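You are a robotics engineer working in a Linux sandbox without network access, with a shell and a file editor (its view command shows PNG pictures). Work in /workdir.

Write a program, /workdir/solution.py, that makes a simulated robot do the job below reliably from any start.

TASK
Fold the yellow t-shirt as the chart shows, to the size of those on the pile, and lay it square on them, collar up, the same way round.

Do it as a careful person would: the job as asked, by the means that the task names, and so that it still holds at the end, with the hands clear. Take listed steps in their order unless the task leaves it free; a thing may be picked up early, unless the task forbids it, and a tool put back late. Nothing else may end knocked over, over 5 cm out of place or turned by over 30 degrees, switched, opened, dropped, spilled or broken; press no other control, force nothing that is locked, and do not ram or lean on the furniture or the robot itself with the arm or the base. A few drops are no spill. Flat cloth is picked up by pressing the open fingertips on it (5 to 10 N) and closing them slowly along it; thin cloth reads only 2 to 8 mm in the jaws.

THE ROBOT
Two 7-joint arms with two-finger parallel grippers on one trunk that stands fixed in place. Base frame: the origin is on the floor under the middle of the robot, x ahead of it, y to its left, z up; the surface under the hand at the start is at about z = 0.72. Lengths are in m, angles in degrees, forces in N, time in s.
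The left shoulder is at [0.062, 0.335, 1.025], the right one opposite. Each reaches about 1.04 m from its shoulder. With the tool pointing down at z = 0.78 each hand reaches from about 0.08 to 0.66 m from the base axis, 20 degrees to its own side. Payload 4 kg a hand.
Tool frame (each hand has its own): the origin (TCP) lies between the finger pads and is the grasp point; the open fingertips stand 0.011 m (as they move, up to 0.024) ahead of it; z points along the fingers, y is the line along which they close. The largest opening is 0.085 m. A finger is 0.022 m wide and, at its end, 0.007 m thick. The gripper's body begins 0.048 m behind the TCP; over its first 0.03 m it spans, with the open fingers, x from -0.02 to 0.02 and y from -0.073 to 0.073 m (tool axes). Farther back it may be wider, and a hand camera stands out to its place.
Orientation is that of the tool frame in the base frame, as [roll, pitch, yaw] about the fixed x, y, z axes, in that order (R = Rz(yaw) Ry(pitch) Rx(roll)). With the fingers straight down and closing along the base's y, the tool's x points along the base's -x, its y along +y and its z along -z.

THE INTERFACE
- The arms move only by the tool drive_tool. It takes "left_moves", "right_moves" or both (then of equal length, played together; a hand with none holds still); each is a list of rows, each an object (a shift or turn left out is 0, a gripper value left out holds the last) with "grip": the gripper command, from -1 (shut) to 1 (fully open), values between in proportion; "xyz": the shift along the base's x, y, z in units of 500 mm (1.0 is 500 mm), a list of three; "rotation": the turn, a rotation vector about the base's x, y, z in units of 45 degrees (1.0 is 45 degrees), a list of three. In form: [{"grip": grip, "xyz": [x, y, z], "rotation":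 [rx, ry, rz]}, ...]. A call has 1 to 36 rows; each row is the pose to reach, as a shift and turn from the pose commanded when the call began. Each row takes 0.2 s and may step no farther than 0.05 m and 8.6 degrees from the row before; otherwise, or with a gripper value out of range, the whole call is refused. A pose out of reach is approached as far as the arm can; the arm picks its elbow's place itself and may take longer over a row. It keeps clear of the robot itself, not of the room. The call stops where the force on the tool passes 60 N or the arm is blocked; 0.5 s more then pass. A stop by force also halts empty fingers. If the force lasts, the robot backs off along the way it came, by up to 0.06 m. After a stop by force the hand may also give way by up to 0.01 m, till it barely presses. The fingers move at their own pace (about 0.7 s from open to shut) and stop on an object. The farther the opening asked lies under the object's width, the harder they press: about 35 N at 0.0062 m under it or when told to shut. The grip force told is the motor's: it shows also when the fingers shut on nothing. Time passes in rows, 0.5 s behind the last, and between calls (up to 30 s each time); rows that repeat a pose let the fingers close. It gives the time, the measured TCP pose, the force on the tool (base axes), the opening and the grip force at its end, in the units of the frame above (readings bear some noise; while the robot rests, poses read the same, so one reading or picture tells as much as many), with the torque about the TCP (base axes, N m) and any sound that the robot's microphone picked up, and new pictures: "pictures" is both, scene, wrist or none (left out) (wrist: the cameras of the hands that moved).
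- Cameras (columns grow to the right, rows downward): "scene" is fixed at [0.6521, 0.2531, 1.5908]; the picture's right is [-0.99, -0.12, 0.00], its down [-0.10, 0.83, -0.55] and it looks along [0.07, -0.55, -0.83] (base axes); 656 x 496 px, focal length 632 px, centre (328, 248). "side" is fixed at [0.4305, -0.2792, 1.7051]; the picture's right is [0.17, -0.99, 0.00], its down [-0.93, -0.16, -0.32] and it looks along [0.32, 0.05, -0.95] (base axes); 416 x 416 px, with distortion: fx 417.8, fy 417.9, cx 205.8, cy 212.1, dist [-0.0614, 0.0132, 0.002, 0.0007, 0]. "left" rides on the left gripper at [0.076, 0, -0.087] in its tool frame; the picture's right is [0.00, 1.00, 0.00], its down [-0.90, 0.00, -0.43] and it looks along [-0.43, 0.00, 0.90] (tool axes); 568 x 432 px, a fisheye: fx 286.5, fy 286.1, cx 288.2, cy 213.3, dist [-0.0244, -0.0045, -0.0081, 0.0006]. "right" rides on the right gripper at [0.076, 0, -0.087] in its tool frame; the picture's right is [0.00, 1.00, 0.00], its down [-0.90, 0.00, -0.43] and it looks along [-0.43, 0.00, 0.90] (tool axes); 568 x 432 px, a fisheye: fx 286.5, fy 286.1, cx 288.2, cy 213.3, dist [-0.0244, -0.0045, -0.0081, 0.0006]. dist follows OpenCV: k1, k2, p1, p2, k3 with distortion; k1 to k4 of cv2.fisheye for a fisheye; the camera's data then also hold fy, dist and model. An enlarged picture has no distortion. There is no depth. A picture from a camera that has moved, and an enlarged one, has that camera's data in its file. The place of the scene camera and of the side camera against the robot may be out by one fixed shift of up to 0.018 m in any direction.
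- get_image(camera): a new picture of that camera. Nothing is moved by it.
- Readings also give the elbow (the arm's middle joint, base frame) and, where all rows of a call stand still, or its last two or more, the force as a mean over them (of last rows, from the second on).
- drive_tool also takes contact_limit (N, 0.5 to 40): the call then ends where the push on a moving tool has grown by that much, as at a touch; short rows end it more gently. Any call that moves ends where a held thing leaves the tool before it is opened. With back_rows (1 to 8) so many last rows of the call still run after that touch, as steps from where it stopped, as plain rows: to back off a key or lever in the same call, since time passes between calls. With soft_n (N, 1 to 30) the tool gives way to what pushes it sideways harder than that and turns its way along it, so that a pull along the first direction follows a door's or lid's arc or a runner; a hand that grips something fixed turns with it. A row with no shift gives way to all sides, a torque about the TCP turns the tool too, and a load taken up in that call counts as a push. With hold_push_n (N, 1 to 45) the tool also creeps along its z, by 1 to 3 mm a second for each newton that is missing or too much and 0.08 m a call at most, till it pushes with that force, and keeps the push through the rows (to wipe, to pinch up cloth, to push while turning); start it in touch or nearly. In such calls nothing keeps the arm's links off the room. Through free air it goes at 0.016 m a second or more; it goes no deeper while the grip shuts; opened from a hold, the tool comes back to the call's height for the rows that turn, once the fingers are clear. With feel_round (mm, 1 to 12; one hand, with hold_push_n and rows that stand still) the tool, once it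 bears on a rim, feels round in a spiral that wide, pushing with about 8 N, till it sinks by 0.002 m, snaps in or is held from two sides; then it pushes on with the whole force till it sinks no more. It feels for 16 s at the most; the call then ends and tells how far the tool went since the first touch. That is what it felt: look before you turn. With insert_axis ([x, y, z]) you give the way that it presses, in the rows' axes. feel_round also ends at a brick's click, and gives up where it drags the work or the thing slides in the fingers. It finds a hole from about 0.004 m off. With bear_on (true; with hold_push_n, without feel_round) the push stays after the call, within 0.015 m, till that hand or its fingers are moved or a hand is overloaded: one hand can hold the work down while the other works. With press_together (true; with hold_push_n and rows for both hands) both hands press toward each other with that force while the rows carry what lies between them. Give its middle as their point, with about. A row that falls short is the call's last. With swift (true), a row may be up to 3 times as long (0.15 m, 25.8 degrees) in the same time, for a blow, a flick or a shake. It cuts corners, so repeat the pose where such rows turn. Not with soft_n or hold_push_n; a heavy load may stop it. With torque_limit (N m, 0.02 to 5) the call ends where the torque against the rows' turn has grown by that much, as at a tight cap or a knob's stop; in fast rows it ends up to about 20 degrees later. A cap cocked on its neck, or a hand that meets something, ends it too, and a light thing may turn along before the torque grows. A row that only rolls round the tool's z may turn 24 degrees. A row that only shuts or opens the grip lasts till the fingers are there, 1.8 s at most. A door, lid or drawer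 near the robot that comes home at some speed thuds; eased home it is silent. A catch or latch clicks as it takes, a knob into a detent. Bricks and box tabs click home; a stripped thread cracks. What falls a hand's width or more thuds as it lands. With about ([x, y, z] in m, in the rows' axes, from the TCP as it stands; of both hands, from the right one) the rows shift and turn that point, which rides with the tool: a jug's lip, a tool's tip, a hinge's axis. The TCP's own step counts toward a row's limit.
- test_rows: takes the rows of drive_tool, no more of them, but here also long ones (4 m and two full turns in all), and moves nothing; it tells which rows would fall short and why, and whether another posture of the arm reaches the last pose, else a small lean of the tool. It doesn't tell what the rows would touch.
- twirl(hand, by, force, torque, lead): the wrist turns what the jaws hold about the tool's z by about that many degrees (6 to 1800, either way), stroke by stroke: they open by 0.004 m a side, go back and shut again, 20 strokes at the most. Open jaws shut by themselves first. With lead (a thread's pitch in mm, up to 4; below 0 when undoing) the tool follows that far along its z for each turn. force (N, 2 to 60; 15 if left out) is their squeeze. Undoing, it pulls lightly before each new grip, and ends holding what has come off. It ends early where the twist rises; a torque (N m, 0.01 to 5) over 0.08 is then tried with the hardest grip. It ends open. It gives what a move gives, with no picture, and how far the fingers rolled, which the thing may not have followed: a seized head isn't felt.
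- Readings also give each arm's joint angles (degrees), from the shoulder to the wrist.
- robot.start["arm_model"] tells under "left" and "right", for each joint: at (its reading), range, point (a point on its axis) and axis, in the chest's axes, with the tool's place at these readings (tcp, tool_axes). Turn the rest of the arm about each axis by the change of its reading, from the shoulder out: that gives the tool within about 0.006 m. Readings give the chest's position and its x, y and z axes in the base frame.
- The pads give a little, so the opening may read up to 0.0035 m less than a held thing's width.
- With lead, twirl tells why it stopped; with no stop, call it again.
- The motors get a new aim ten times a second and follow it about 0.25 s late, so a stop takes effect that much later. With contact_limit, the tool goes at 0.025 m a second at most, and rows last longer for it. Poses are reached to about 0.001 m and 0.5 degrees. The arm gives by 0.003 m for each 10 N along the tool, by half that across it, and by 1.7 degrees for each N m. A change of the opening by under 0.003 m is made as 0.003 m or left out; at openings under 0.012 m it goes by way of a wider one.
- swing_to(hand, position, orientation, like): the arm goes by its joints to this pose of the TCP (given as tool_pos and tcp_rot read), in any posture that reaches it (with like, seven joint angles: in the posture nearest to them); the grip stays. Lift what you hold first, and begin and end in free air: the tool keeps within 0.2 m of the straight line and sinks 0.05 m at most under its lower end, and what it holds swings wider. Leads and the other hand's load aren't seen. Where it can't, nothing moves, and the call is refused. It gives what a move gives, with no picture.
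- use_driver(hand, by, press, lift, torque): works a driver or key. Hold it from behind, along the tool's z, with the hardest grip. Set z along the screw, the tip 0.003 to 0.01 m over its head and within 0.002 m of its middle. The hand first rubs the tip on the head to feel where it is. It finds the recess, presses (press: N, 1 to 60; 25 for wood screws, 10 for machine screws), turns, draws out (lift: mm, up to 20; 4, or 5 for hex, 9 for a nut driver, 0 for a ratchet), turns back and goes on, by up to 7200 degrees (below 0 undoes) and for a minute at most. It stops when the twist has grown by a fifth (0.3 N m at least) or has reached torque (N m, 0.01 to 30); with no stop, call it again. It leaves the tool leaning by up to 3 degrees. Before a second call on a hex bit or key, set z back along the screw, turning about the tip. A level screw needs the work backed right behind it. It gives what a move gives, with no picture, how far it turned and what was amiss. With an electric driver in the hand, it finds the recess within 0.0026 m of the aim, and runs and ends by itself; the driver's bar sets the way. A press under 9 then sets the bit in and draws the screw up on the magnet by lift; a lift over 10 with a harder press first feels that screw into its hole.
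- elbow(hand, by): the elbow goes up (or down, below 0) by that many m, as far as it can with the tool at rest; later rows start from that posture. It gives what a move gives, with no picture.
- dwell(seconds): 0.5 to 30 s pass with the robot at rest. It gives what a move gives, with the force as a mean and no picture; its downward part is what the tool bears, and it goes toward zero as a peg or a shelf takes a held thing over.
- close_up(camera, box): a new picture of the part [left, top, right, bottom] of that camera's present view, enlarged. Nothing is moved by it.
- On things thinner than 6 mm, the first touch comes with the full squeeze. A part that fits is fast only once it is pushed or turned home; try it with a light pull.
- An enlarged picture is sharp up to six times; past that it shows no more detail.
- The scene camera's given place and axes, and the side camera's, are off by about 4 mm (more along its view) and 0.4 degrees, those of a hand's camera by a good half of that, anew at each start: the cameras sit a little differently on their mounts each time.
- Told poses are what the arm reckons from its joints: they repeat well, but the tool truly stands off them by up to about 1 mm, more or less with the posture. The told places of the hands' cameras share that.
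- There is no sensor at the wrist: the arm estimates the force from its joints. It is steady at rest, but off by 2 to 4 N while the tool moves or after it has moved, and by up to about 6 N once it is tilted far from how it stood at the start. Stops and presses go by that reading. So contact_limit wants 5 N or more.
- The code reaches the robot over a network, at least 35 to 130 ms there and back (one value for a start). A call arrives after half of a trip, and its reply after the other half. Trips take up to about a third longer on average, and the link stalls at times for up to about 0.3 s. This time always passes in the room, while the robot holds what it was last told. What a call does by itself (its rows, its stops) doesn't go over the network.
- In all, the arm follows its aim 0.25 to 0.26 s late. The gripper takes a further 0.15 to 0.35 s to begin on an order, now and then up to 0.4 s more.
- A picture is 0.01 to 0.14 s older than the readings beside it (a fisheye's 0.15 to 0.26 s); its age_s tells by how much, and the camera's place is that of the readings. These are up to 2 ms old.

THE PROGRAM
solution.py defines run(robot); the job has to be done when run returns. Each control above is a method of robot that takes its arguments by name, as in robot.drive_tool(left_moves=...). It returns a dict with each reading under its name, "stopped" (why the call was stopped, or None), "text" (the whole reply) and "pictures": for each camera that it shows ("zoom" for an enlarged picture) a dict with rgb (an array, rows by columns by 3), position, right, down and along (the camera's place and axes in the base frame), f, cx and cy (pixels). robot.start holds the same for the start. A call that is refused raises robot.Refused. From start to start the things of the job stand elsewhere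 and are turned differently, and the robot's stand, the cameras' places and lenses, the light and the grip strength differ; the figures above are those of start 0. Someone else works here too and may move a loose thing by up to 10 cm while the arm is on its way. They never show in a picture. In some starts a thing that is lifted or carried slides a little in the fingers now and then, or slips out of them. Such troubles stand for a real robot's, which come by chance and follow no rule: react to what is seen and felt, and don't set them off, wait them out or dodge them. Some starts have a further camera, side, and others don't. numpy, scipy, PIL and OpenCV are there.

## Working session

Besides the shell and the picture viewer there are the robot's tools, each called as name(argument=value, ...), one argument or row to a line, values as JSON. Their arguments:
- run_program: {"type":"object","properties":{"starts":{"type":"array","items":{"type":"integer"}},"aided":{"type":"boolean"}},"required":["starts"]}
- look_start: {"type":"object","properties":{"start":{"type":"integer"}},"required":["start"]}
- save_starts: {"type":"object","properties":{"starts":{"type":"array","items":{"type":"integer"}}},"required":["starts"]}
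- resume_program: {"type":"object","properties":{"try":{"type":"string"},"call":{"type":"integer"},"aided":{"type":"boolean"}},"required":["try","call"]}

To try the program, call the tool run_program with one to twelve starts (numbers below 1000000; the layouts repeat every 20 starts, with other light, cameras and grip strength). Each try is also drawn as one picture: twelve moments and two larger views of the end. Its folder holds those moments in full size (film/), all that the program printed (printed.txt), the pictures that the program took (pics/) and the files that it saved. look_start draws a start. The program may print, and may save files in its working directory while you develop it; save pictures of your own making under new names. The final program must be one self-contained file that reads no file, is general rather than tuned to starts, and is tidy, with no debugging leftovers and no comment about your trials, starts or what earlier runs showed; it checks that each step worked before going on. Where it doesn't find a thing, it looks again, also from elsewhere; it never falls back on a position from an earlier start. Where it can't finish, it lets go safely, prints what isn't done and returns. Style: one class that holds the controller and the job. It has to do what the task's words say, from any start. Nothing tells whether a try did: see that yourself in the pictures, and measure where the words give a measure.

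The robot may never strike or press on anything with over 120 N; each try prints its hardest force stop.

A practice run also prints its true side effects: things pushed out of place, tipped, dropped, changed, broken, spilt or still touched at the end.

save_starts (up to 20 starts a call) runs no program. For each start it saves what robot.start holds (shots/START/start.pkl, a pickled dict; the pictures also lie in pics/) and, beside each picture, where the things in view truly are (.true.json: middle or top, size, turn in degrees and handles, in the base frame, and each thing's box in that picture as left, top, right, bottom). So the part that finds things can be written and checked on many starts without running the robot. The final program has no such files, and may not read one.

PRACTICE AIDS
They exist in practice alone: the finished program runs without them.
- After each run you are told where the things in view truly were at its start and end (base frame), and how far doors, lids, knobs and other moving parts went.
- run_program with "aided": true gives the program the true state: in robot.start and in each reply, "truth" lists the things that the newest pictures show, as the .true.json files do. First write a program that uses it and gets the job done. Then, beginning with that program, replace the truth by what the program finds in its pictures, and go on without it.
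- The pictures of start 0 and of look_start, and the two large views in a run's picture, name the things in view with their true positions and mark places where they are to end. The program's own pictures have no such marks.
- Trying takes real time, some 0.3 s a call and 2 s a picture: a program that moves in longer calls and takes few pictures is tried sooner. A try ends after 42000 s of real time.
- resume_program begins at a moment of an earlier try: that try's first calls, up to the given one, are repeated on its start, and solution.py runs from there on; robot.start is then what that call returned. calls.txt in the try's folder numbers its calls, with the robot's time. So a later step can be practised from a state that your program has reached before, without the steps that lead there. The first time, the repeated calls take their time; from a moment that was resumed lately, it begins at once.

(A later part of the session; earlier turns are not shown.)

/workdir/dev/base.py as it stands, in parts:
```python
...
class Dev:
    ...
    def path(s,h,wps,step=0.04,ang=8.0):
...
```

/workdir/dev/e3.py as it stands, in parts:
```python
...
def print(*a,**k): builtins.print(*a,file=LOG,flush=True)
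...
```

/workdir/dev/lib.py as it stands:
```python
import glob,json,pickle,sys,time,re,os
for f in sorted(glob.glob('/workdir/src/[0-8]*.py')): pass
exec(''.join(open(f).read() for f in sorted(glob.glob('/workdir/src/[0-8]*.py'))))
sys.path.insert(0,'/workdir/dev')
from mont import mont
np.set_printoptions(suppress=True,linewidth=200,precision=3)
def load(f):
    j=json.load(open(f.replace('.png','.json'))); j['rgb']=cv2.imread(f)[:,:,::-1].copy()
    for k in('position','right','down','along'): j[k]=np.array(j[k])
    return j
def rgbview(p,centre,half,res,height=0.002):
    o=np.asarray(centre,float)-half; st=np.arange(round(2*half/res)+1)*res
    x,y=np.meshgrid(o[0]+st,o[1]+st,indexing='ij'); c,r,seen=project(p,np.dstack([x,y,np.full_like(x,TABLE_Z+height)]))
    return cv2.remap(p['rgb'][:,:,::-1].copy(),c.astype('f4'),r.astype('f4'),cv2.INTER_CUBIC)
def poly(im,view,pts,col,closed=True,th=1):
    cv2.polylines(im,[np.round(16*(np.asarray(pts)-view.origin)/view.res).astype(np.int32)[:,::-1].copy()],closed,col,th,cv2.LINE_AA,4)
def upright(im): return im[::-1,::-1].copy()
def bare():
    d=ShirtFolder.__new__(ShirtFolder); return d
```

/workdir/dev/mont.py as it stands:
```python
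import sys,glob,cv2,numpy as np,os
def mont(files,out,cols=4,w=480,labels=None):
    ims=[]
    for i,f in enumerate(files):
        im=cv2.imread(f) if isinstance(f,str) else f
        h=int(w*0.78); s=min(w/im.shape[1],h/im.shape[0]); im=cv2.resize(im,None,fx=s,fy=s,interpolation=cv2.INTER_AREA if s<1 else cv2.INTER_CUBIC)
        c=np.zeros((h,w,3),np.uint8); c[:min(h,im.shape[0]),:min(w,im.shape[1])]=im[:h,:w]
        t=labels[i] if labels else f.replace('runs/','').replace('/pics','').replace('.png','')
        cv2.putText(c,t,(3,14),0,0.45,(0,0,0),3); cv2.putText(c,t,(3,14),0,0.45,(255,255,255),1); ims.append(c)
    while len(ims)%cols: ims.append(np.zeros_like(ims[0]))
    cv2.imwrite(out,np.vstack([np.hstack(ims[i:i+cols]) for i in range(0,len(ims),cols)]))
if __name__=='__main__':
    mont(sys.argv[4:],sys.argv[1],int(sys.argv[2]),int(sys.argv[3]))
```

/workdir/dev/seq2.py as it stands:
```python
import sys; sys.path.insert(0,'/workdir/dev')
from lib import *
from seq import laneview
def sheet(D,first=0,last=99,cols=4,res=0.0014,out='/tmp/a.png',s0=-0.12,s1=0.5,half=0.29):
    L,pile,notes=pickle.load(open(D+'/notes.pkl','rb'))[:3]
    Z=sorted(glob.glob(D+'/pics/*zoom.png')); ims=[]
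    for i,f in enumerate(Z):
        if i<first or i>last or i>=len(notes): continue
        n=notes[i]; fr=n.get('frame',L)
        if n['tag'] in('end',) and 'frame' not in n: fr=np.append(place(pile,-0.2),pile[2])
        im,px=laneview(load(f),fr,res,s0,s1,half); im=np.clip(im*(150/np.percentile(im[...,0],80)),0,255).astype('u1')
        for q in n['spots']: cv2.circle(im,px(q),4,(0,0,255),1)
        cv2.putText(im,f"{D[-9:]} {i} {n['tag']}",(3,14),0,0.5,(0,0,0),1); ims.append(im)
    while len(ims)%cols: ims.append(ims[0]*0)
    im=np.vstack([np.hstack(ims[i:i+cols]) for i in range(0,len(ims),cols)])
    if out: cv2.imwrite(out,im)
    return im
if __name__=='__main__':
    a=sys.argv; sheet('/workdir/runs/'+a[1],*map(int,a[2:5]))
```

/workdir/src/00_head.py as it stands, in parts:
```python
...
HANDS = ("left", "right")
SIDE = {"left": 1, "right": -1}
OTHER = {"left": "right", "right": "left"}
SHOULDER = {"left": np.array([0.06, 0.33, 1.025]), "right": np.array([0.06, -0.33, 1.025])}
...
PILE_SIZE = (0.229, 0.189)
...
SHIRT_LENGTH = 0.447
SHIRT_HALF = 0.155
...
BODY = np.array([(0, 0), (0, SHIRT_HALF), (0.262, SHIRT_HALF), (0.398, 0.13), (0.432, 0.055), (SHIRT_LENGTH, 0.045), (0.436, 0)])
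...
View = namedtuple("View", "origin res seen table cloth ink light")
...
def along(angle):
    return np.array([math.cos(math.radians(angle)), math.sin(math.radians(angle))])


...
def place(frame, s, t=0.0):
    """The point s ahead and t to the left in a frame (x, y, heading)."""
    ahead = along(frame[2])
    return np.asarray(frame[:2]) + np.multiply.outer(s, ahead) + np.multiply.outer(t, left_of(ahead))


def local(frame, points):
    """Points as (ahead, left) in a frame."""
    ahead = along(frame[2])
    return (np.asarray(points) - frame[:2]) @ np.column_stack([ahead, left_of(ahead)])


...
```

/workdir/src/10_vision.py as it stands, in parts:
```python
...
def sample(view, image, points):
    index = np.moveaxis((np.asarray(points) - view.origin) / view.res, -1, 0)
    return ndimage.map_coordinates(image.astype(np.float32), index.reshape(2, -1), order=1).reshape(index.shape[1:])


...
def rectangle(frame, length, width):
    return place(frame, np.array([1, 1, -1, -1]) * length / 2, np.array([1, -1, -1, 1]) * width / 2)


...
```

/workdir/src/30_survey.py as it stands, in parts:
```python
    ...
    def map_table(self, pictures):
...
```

View /tmp/b.png

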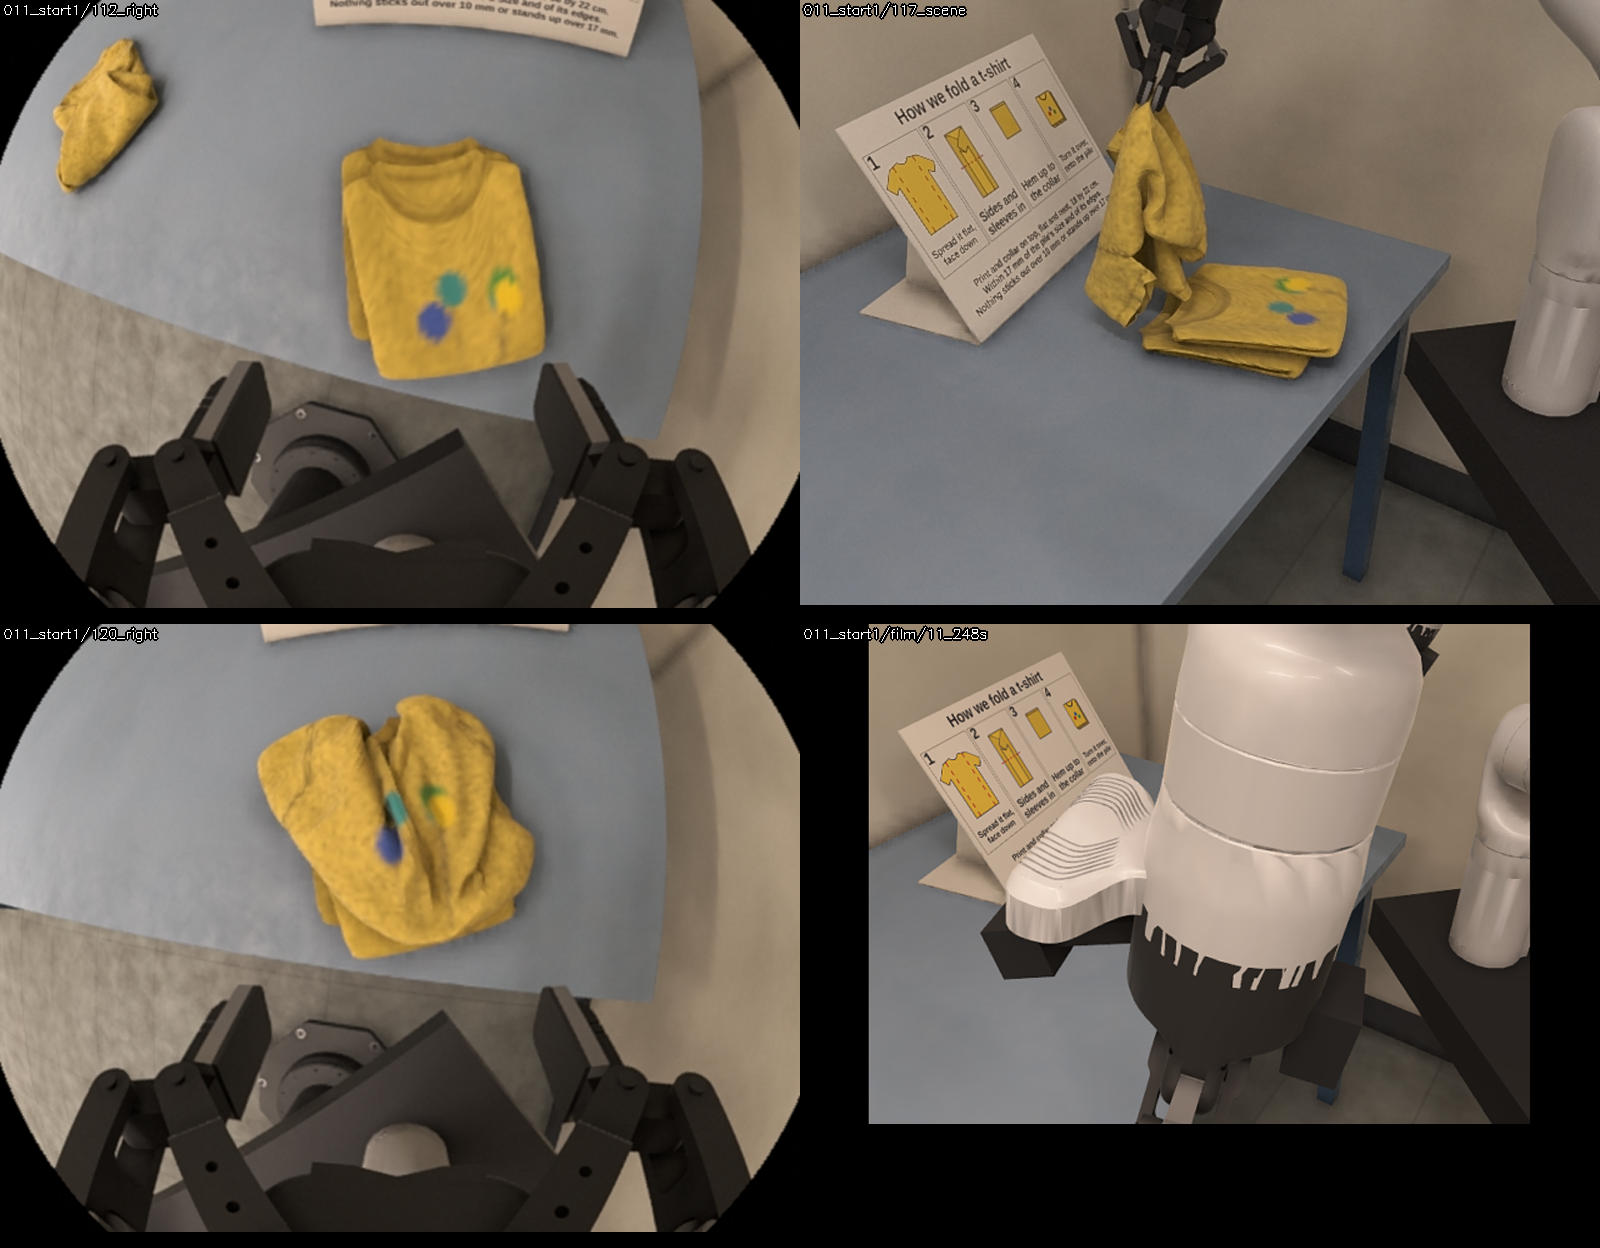

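View /tmp/c.png

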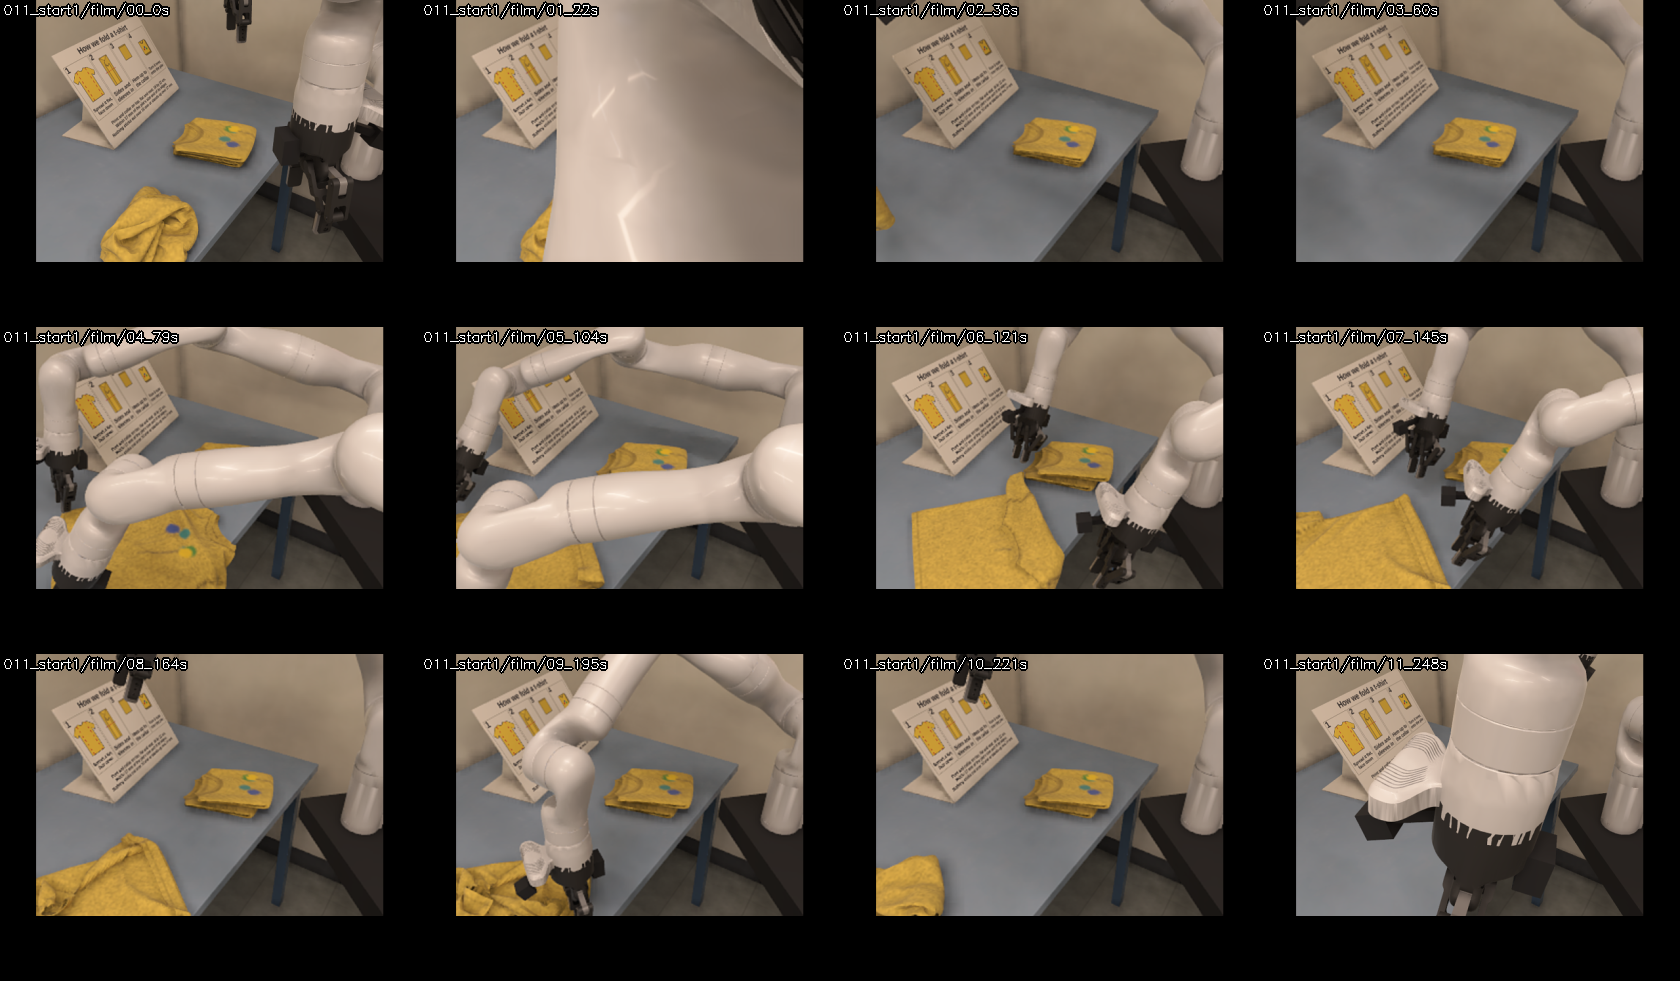

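```bash
cd /workdir; python3 -c "
import json;print(json.dumps(json.load(open('shots/19/pics/000_scene.true.json')))[:3000])" 2>/dev/null || ls shots shots/19 shots/19/*; cat dev/kin.py dev/stub.py; cat runs/011_start1/printed.txt | tail -20; sed -n 1,12p runs/011_start1/calls.txt | cut -c1-200
```

```text
{"time_s": 0.0, "things": [{"name": "yellow t-shirt", "centre": [0.653, 0.205, 0.746], "corners": [[0.554, 0.267, 0.725], [0.572, 0.145, 0.751], [0.725, 0.091, 0.727], [0.714, 0.302, 0.728]], "top_z": 0.793, "own_corners": [[0.668, 0.194, 0.721], [0.65, 0.258, 0.721], [0.638, 0.298, 0.725], [0.698, 0.117, 0.721]], "lies_open": 0.24, "neck": [0.682, 0.316, 0.721], "box": [313, 313, 426, 448]}, {"name": "folded yellow t-shirt", "centre": [0.621, -0.153, 0.751], "size": [0.189, 0.229, 0.021], "yaw": -87.0, "tilt": 0, "foot_top_z": [0.741, 0.762], "box": [388, 198, 504, 281]}, {"name": "folded yellow t-shirt", "centre": [0.634, -0.158, 0.73], "size": [0.189, 0.229, 0.021], "yaw": -89.0, "tilt": 0, "foot_top_z": [0.718, 0.742], "box": [385, 212, 484, 286]}]}
import pickle,numpy as np,math
from scipy.spatial.transform import Rotation as Rot
M=pickle.load(open('/workdir/shots/7/start.pkl','rb'))['arm_model']; CH=np.array([0,0,1.0248])
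def rod(a,t):
    K=np.array([[0,-a[2],a[1]],[a[2],0,-a[0]],[-a[1],a[0],0]]); return np.eye(3)+math.sin(t)*K+(1-math.cos(t))*K@K
class Arm:
    def __init__(s,h):
        m=M[h]; s.at=np.array(m['at']); s.P=np.array(m['point'])+CH; s.A=np.array(m['axis']); s.A/=np.linalg.norm(s.A,axis=1)[:,None]
        s.tcp=np.array(m['tcp'])+CH; s.R=Rot.from_matrix(np.array(m['tool_axes']).T).as_matrix(); s.rng=np.array(m['range'])
    def fk(s,q):
        R=np.eye(3); t=np.zeros(3); P=[];A=[]
        for i in range(7):
            p=R@s.P[i]+t; a=R@s.A[i]; P.append(p); A.append(a); Q=rod(a,math.radians(q[i]-s.at[i])); R=Q@R; t=Q@(t-p)+p
        return R@s.tcp+t,R@s.R,np.array(P),np.array(A)
    def step(s,q,p,R,W=np.ones(7),it=6):
        q=np.array(q,float)
        for _ in range(it):
            x,X,P,A=s.fk(q); e=np.r_[p-x,Rot.from_matrix(R@X.T).as_rotvec()*0.3]
            if np.linalg.norm(e)<2e-4: break
            J=np.vstack([np.cross(A,x-P).T,A.T*0.3])*W
            q=np.clip(q+np.degrees(W*(J.T@np.linalg.solve(J@J.T+1e-4*np.eye(6),e))),s.rng[:,0],s.rng[:,1])
        return q
    def line(s,q,p,R,n=12,**k):
        x,X,_,_=s.fk(q); rv=Rot.from_matrix(R@X.T).as_rotvec()
        for i in range(1,n+1): q=s.step(q,x+(p-x)*i/n,Rot.from_rotvec(rv*i/n).as_matrix()@X,**k)
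        return q
import sys,os,pickle,numpy as np,math,json,glob,cv2
sys.path.insert(0,'/workdir/dev')
from kin import *
def loadpic(f):
    j=json.load(open(f.replace('.png','.json'))); j['rgb']=cv2.imread(f)[:,:,::-1].copy()
    for k in('position','right','down','along'): j[k]=np.array(j[k])
    return j
class Stub:
    """kinematics by min-norm IK; pictures replayed from a list"""
    class Refused(Exception): pass
    def __init__(s,n,pics):
        s.start=pickle.load(open(f'/workdir/shots/{n%20}/start.pkl','rb')); s.o=dict(s.start); s.pics=list(pics); s.arm={h:Arm(h) for h in('left','right')}
        s.q={h:np.array(s.o[h+'_joint angles']) for h in s.arm}; s.cmd={h:(np.array(s.o[h+'_tool_pos']),Rot.from_euler('xyz',s.o[h+'_tcp_rot'],degrees=True)) for h in s.arm}
        s.emin=9; s.gap=9; s.notes=[]; s.lim=0; s.shut={h:0 for h in s.arm}
    def read(s,h):
        p,R=s.cmd[h]; s.o[h+'_tool_pos']=p.round(4).tolist(); s.o[h+'_tcp_rot']=R.as_euler('xyz',degrees=True).round(2).tolist()
        s.o[h+'_joint angles']=s.q[h].round(1).tolist(); s.o[h+'_elbow']=s.arm[h].fk(s.q[h])[2][3].tolist()
    def watch(s):
        C={}
        for h in s.arm:
            x,X,P,_=s.arm[h].fk(s.q[h]); t=np.linspace(0,1,8)[:,None]; z=X[:,2]
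            pts=[P[1]+(P[3]-P[1])*t,P[3]+(P[5]-P[3])*t,P[5]+(x-z*0.06-P[5])*t,x+z*0.02-z*0.08*t,[x+X@[0.076,0,-0.087]]]
            C[h]=(np.vstack(pts),np.r_[[0.047]*24,np.linspace(0.012,0.045,8),0.025])
            if h=='right': s.emin=min(s.emin,P[3][1],P[5][1])
        g=(np.linalg.norm(C['left'][0][:,None]-C['right'][0],axis=2)-C['left'][1][:,None]-C['right'][1]).min()
        if g<s.gap: s.gap=g; s.gap_at=s.o['clock']
    def drive_tool(s,**a):
        hs=[h for h in s.arm if h+'_moves' in a]; n=len(a[hs[0]+'_moves']); base=dict(s.cmd); assert 1<=n<=36
        for i in range(n):
            for h in hs:
                r=a[h+'_moves'][i]; q=base[h][0]+np.array(r['xyz'])*0.5; Q=Rot.from_rotvec(np.array(r['rotation'])*math.pi/4)*base[h][1]; lp,lr=s.cmd[h]
                k=3 if a.get('swift') else 1
                assert np.linalg.norm(q-lp)<=0.05*k and np.degrees((lr.inv()*Q).magnitude())<=8.6*k,(np.linalg.norm(q-lp),np.degrees((lr.inv()*Q).magnitude())); assert -1<=r['grip']<=1
                s.q[h]=s.arm[h].line(s.q[h],q,Q.as_matrix(),n=1,it=12); s.cmd[h]=(q,Q); x=s.arm[h].fk(s.q[h])[0]
                if np.linalg.norm(x-q)>0.004: s.notes.append('short %s t=%.0f %s'%(h,s.o['clock'],s.q[h].round()))
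                s.o[h+'_grip_width']=max(0.004,(r['grip']+1)*0.0425)
            s.o['clock']+=0.2; s.watch()
        for h in hs: s.read(h)
        s.o['clock']+=0.6; s.o['stopped']=None; return dict(s.o)
    def swing_to(s,hand,position,orientation,like):
        R=Rot.from_euler('xyz',orientation,degrees=True); s.q[hand]=s.arm[hand].line(np.array(like,float),np.array(position),R.as_matrix()); s.cmd[hand]=(np.array(position),R); s.read(hand); s.o['clock']+=3; return dict(s.o)
    def get_image(s,camera):
        f=s.pics.pop(0) if len(s.pics)>1 else s.pics[0]; return dict(pictures={camera:loadpic(f)},truth=[])
    def close_up(s,**k): return dict(pictures={'zoom':loadpic(s.pics[0])},truth=[])
def play(n,pics,fn='run'):
    os.makedirs(f'/tmp/x_start{n}',exist_ok=True); os.chdir(f'/tmp/x_start{n}'); g={}
    exec(compile(open('/workdir/solution.py').read(),'solution.py','exec'),g); r=Stub(n,pics); g[fn](r)
    print(n,'t %.0f emin %.2f gap %.3f at %.0f'%(r.o['clock'],r.emin,r.gap,r.gap_at),r.notes[:2],len(r.notes)); return r
1 7.5 s swing_to
2 15.9 s swing_to
3 16.0 s get_image
4 16.1 s get_image
5 17.5 s drive_tool
6 17.7 s get_image
7 17.8 s get_image
8 22.5 s drive_tool
9 22.6 s get_image
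10 22.7 s close_up
11 26.9 s drive_tool
12 30.2 s drive_tool
```

```bash
cd /workdir; cat /tmp/t3.py; ls runs | tr '\n' ' '; python3 - <<'E'
import pickle
s=pickle.load(open('/workdir/shots/19/start.pkl','rb'))
print(s.keys()); print(s['arm_model']); print(s['text'][-1200:])
E
```

```text
import sys; sys.path.insert(0,'/workdir/dev')
from lib import *
ims=[]
for n in (0,1,2,3,9,11,12,13,14,15,16,18,19):
    D=f'/workdir/runs/009_start{n}' if n else '/workdir/runs/010_start0'
    P=sorted(f for f in glob.glob(D+'/pics/*.png') if '000_' not in f and 'zoom' not in f)[:4]
    d=bare(); view,table,blocked,shirt,m,fit=d.map_table([load(f) for f in P]); print(n,d.lane,'%.3f'%d.lane_length,m,d.pile)
    if n in(2,3,9,14,15,16):
        im=np.zeros(table.shape+(3,),'u1'); im[table]=90; im[blocked]=(0,0,120); im[shirt]=(0,200,200)
        B=np.vstack([BODY,BODY[::-1]*[1,-1]]); poly(im,view,place(d.lane,*B.T),(0,255,0)); poly(im,view,place(d.lane,np.array([.33,.33]),np.array([.25,-.25])),(0,255,0)); poly(im,view,rectangle(d.pile,*PILE_SIZE),(255,255,255)); ims.append(upright(im[120:400,40:460]))
mont(ims,'/tmp/a.png',3,560,['3','2','9','14','15','16'])
002_start2 003_start7 004_start0 004_start16 004_start17 004_start18 004_start27 004_start3 004_start4 004_start47 004_start6 004_start67 004_start7 004_start9 005_start0 006_start0 007_start107 007_start127 007_start147 007_start27 007_start47 007_start67 007_start7 007_start87 008_start0 008_start1 008_start2 008_start3 008_start4 008_start5 008_start6 008_start7 008_start8 008_start9 009_start1 009_start11 009_start12 009_start13 009_start14 009_start15 009_start16 009_start18 009_start19 009_start2 009_start3 009_start9 010_start0 010_start1 010_start11 010_start12 010_start14 010_start18 010_start19 010_start2 011_start0 011_start1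 011_start11 011_start12 011_start14 011_start18 011_start19 011_start7 dict_keys(['stopped', 'text', 'clock', 'left_tool_pos', 'left_tcp_rot', 'left_ft_force', 'left_ft_torque', 'left_grip_width', 'left_gripper_force', 'left_joint angles', 'left_elbow', 'right_tool_pos', 'right_tcp_rot', 'right_ft_force', 'right_ft_torque', 'right_grip_width', 'right_gripper_force', 'right_joint angles', 'right_elbow', 'chest position', 'chest axes', 'pictures', 'arm_model'])
{'left': {'at': [118.84, -40.65, 76.24, 96.45, 39.49, 93.92, 136.38], 'range': [[-175.0, 175.0], [-126.0, 126.0], [-175.0, 175.0], [2.0, 145.0], [-175.0, 175.0], [-117.0, 117.0], [-175.0, 175.0]], 'point': [[0.06, 0.33, -0.1284], [0.0647, 0.3274, 0.0], [0.1364, 0.4444, 0.1596], [0.1989, 0.5611, 0.3233], [0.3462, 0.4145, 0.3416], [0.4227, 0.3417, 0.3489], [0.4229, 0.3418, 0.1814]], 'axis': [[0.0, 0.0, -1.0], [0.876, -0.4823, 0.0], [0.3142, 0.5707, 0.7587], [0.5638, 0.5308, -0.6328], [0.7237, -0.6867, 0.0687], [0.6882, 0.7255, 0.0022], [0.0018, 0.0014, -1.0]], 'slides': [False, False, False, False, False, False, False], 'tcp': [0.4231, 0.342, 0.0394], 'tool_axes': [[-1.0, -0.0023, -0.0018], [-0.0023, 1.0, 0.0014], [0.0018, 0.0014, -1.0]]}, 'right': {'at': [9.28, 35.42, -30.61, 71.68, 17.62, 77.42, 141.07], 'range': [[-175.0, 175.0], [-126.0, 126.0], [-175.0, 175.0], [2.0, 145.0], [-175.0, 175.0], [-117.0, 117.0], [-175.0, 175.0]], 'point': [[0.06, -0.33, -0.1284], [0.0609, -0.3353, 0.0], [0.1822, -0.3219, 0.1715], [0.299, -0.2973, 0.3448], [0.4537, -0.1644, 0.3014], [0.534, -0.0992, 0.2783], [0.534, -0.0991, 0.1109]], 'axis': [[0.0, 0.0, 1.0], [-0.1612, 0.9869, 0.0], [-0.5719, -0.0934, -0.815], [-0.5483, 0.7825, 0.2951], [-0.759, -0.6138, 0.2173], [-0.6288, 0.7775, -0.0004], [-0.0006, 0.0, 1.0]], 'slides': [False, False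, False, False, False, False, False], 'tcp': [0.5341, -0.0991, -0.0312], 'tool_axes': [[-1.0, -0.0005, -0.0006], [-0.0005, 1.0, 0.0], [0.0006, 0.0, -1.0]]}}
clock: 0.0
left_tool_pos: [0.4232, 0.3421, 1.0642]
left_tcp_rot: [179.9, 0.1, -179.9]
left_ft_force: [0.0, 0.0, 0.0]
left_ft_torque: [0.0, 0.0, 0.0]
left_grip_width: 0.0852
left_gripper_force: 0.0
left_joint angles: [118.8, -40.7, 76.2, 96.5, 39.5, 93.9, 136.4]
left_elbow: [0.1992, 0.561, 1.3479]
right_tool_pos: [0.534, -0.0992, 0.9934]
right_tcp_rot: [180.0, 0.0, 180.0]
right_ft_force: [0.0, 0.0, 0.0]
right_ft_torque: [0.0, 0.0, 0.0]
right_grip_width: 0.0852
right_gripper_force: 0.0
right_joint angles: [9.3, 35.4, -30.6, 71.7, 17.6, 77.4, 141.1]
right_elbow: [0.299, -0.297, 1.3701]
chest position: [0.0001, 0.0, 1.0247]
chest axes: [[1.0, 0.0, 0.0], [0.0, 1.0, 0.0], [0.0, 0.0, 1.0]]
```

```bash
cd /workdir; which gcc cc g++ clang tcc; python3 -c "import numba" ; cat > /tmp/t4.py <<'E'
import sys; sys.path.insert(0,'/workdir/dev')
from lib import *
out={}
for n in (0,1,2,3,7,9,11,12,13,14,15,16,18,19):
    D={0:'/workdir/runs/010_start0',7:'/workdir/runs/011_start7'}.get(n,f'/workdir/runs/009_start{n}')
    P=sorted(f for f in glob.glob(D+'/pics/*.png') if '000_' not in f and 'zoom' not in f)[:4]
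    d=bare(); view,table,blocked,shirt,m,fit=d.map_table([load(f) for f in P]); out[n]=(tuple(view),table,blocked,shirt,d.edge,d.pile)
pickle.dump(out,open('/tmp/maps.pkl','wb'))
E
python3 /tmp/t4.py; cat > /tmp/t5.py <<'E'
import sys; sys.path.insert(0,'/workdir/dev')
from lib import *
M=pickle.load(open('/tmp/maps.pkl','rb')); ims=[]
def plan(view,blocked,edge,pile,sgn):
    room = ndimage.distance_transform_edt(~blocked) * view.res - ndimage.distance_transform_edt(blocked) * view.res
    near = np.stack(np.meshgrid(np.arange(0.3, 0.8, 0.005), np.arange(-0.7, 0.7, 0.005)), -1).reshape(-1, 2)
    near = near[np.abs(local(edge, near)[:, 0] - 0.07) < 0.12]
    near = near[local((*pile[:2],edge[2]), near)[:, 1]*sgn > 0]
    if not len(near): return None
    s, t = (grid.ravel() for grid in np.meshgrid(np.linspace(0, SHIRT_LENGTH, 12), np.linspace(-1, 1, 7)))
    t = t * np.interp(s, [0.0, 0.18, 0.36, SHIRT_LENGTH], [SHIRT_HALF, 0.2, 0.23, 0.1])
    best=(-9,)
    for heading in range(-60,45,4):
        def far(hand,s,t): return np.linalg.norm(near+place((0,0,heading),s,t)-SHOULDER[hand][:2],axis=1)
        lay=np.min([1.035-far(h,0.46,SIDE[h]*0.125) for h in HANDS],0)
        pick=np.min([0.96-far(h,0.33,SIDE[h]*t) for h in HANDS for t in(0.13,0.23)],0)
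        fold=np.min([np.max([np.minimum(0.96-far(h,0.02,k*0.14),0.96-far(OTHER[h],0.335,k*0.235)) for h in HANDS],0) for k in(1,-1)],0)
        inside=np.min([local(edge,near+place((0,0,heading),0,k*0.155))[:,0] for k in(1,-1)],0)
        clear = sample(view, room, near[:, None] + place((0, 0, heading), s, t)).min(1)
        m=np.array([lay,pick,fold,inside,clear]); sc=m.min(0); i=np.argmax(sc)
        if sc[i]>best[0]: best=(sc[i],np.append(near[i],heading),m[:,i])
    return best
for n,(v,table,blocked,shirt,edge,pile) in M.items():
    view=View(*v); im=np.zeros(table.shape+(3,),'u1'); im[table]=90; im[blocked]=(0,0,120); im[shirt]=(0,200,200)
    for sgn in(1,-1):
        b=plan(view,blocked,edge,pile,sgn)
        if b is None or b[0]<-0.08: continue
        print(n,sgn,b[1],b[2]); L=b[1]
        B=np.vstack([BODY,BODY[::-1]*[1,-1]]); poly(im,view,place(L,*B.T),(0,255,0)); poly(im,view,place(L,np.array([.338,.338]),np.array([.26,-.26])),(0,255,0))
    poly(im,view,rectangle(pile,*PILE_SIZE),(255,255,255))
    for h in HANDS: poly(im,view,[SHOULDER[h][:2]+0.96*along(a) for a in range(-90,90,3)],(255,120,0),False)
    ims.append(upright(im[110:400,40:440]))
mont(ims,'/tmp/a.png',4,420,[str(n) for n in M])
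E
python3 /tmp/t5.py
```

```text
0 1 [0.545 0.015 0.   ] [0.065 0.117 0.133 0.065 0.102]
0 -1 [ 0.44  -0.465 -4.   ] [-0.066 -0.035 -0.054 -0.054 -0.071]
1 1 [ 0.57  -0.305 12.   ] [0.012 0.042 0.01  0.014 0.069]
1 -1 [  0.3    -0.465 -20.   ] [-0.064 -0.025  0.003 -0.001 -0.074]
2 1 [ 0.55   0.325 -8.   ] [-0.004  0.028  0.008  0.001  0.003]
2 -1 [ 0.48 -0.06 -4.  ] [ 0.099  0.151  0.169 -0.059 -0.069]
3 1 [ 0.65  -0.295 16.   ] [-0.032 -0.015 -0.034 -0.033  0.102]
3 -1 [  0.335  -0.475 -16.   ] [-0.071 -0.034 -0.019 -0.072 -0.073]
7 1 [ 0.55   0.085 -4.   ] [0.06  0.108 0.119 0.059 0.062]
7 -1 [ 0.46 -0.43 -4.  ] [-0.06  -0.026 -0.03  -0.036 -0.071]
9 1 [ 0.505  0.4   -4.   ] [-0.028  0.002 -0.03  -0.029 -0.03 ]
9 -1 [ 0.58 -0.18  8.  ] [ 0.024  0.066  0.075  0.034 -0.056]
11 1 [ 0.53  0.3  -8.  ] [0.025 0.058 0.04  0.027 0.024]
11 -1 [ 0.475 -0.22  16.   ] [ 0.136  0.164  0.133 -0.051 -0.067]
12 1 [  0.58    0.265 -12.   ] [0.019 0.052 0.036 0.018 0.02 ]
12 -1 [ 0.495 -0.13  -8.   ] [ 0.043  0.094  0.115 -0.055 -0.069]
13 1 [ 0.57 -0.3  12.  ] [0.014 0.045 0.015 0.015 0.014]
13 -1 [  0.3   -0.38 -32.  ] [-0.062 -0.013  0.101 -0.027 -0.072]
14 1 [0.46  0.395 0.   ] [-0.014  0.018 -0.002 -0.014 -0.013]
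14 -1 [  0.58  -0.13 -12.  ] [-0.051  0.002  0.015  0.073 -0.069]
15 1 [ 0.475  0.395 -4.   ] [-0.     0.028 -0.011 -0.012 -0.009]
15 -1 [  0.485   0.04  -20.   ] [ 0.076  0.125  0.119 -0.043 -0.068]
16 1 [0.46  0.415 0.   ] [-0.025  0.005 -0.02  -0.021 -0.024]
16 -1 [ 0.63  -0.195 12.   ] [-0.017  0.019  0.013  0.117 -0.039]
18 1 [ 0.525  0.315 -8.   ] [0.023 0.055 0.03  0.022 0.021]
18 -1 [ 0.455 -0.195 12.   ] [ 0.157  0.194  0.167 -0.059 -0.067]
19 1 [ 0.53   0.305 -8.   ] [0.023 0.055 0.036 0.024 0.025]
19 -1 [ 0.525 -0.415 12.   ] [ 0.002  0.022 -0.057  0.008 -0.067]which: no gcc in (/usr/local/sbin:/usr/local/bin:/usr/sbin:/usr/bin:/sbin:/bin)
which: no cc in (/usr/local/sbin:/usr/local/bin:/usr/sbin:/usr/bin:/sbin:/bin)
which: no g++ in (/usr/local/sbin:/usr/local/bin:/usr/sbin:/usr/bin:/sbin:/bin)
which: no clang in (/usr/local/sbin:/usr/local/bin:/usr/sbin:/usr/bin:/sbin:/bin)
which: no tcc in (/usr/local/sbin:/usr/local/bin:/usr/sbin:/usr/bin:/sbin:/bin)
Traceback (most recent call last):
  File "<string>", line 1, in <module>
    import numba
ModuleNotFoundError: No module named 'numba'
```

View /tmp/a.png

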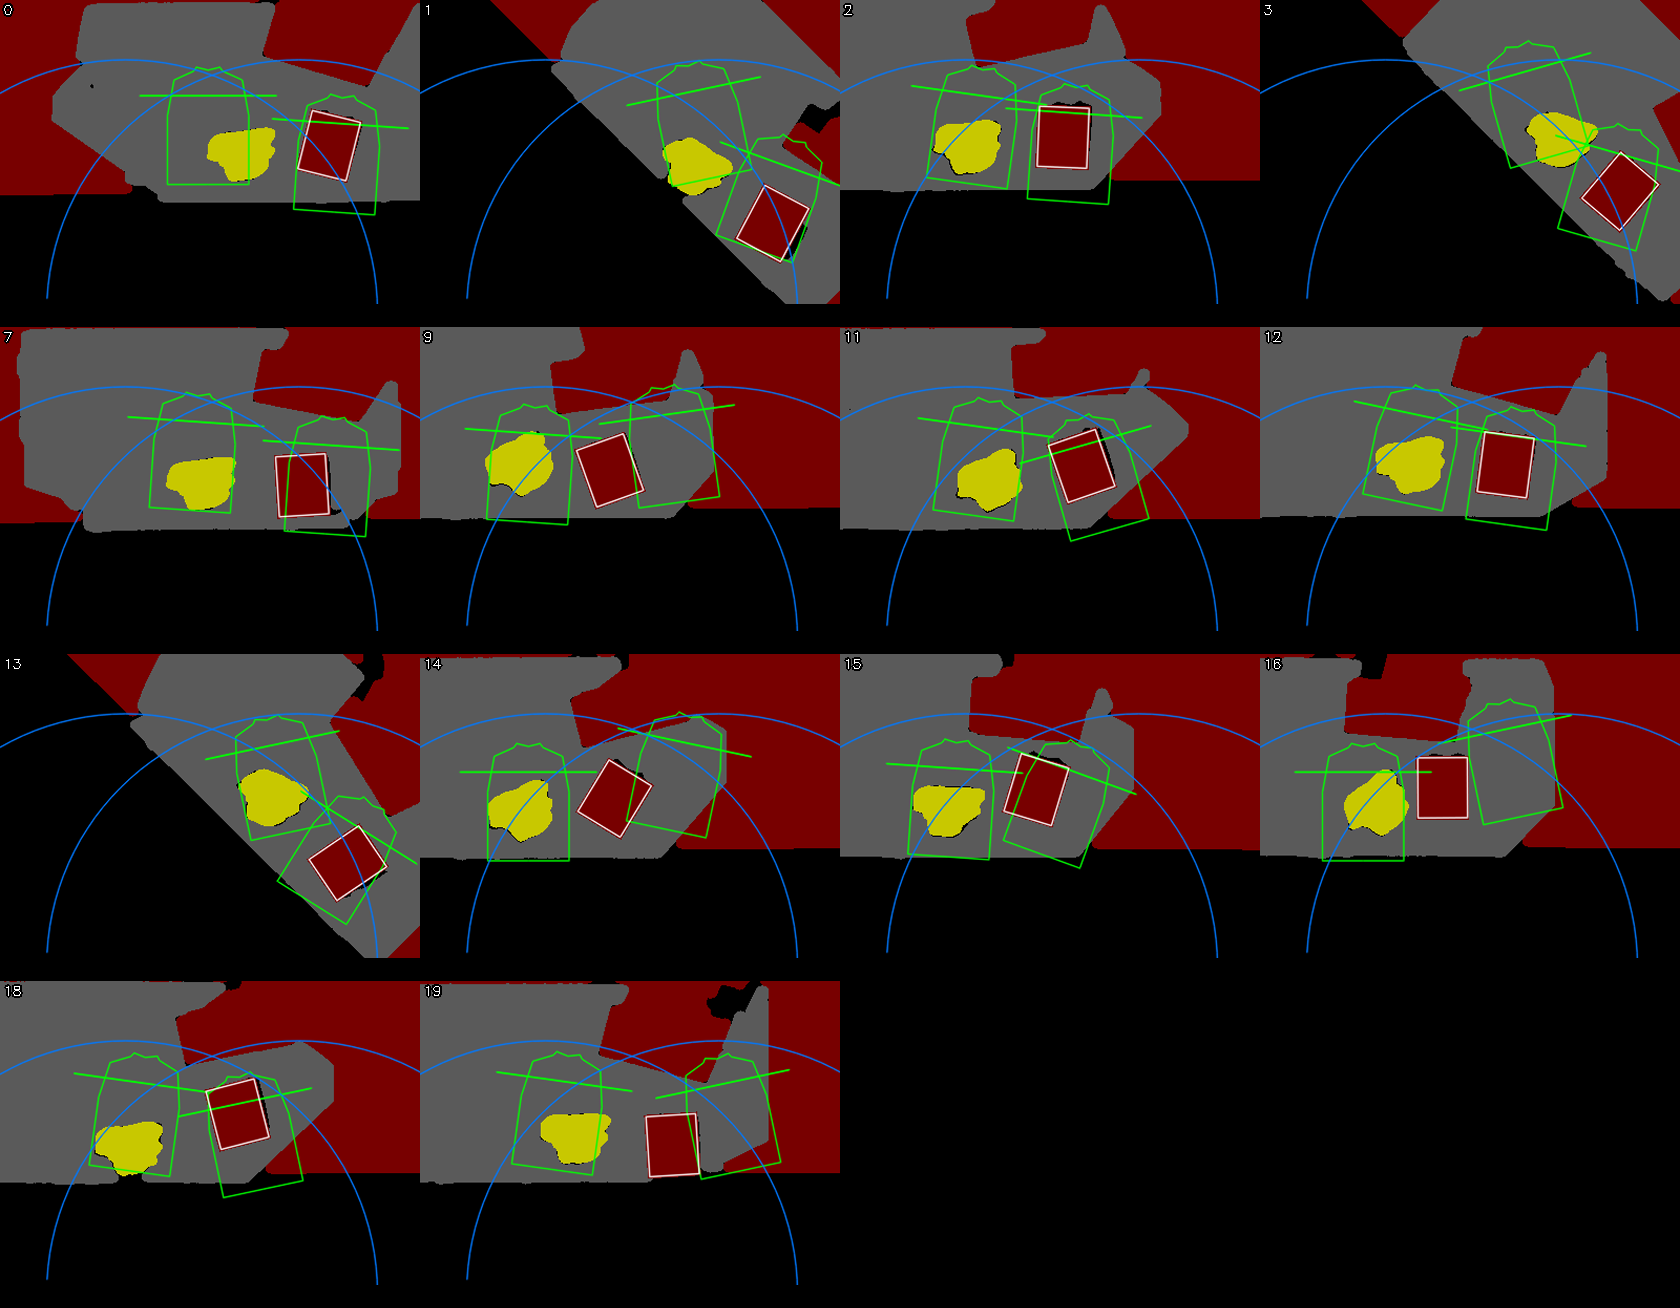

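```bash
cd /workdir; cat > /tmp/t6.py <<'E'
import sys; sys.path.insert(0,'/workdir/dev')
from seq2 import *
ims=[sheet(f'/workdir/runs/011_start{n}',1,1,1,0.001,None,-0.03,0.42,0.23) for n in(19,18,11,12,0,7,1,14)]
cv2.imwrite('/tmp/a.png',np.vstack([np.hstack(ims[:4]),np.hstack(ims[4:])]))
E
python3 /tmp/t6.py
```

```text
(no output)
```

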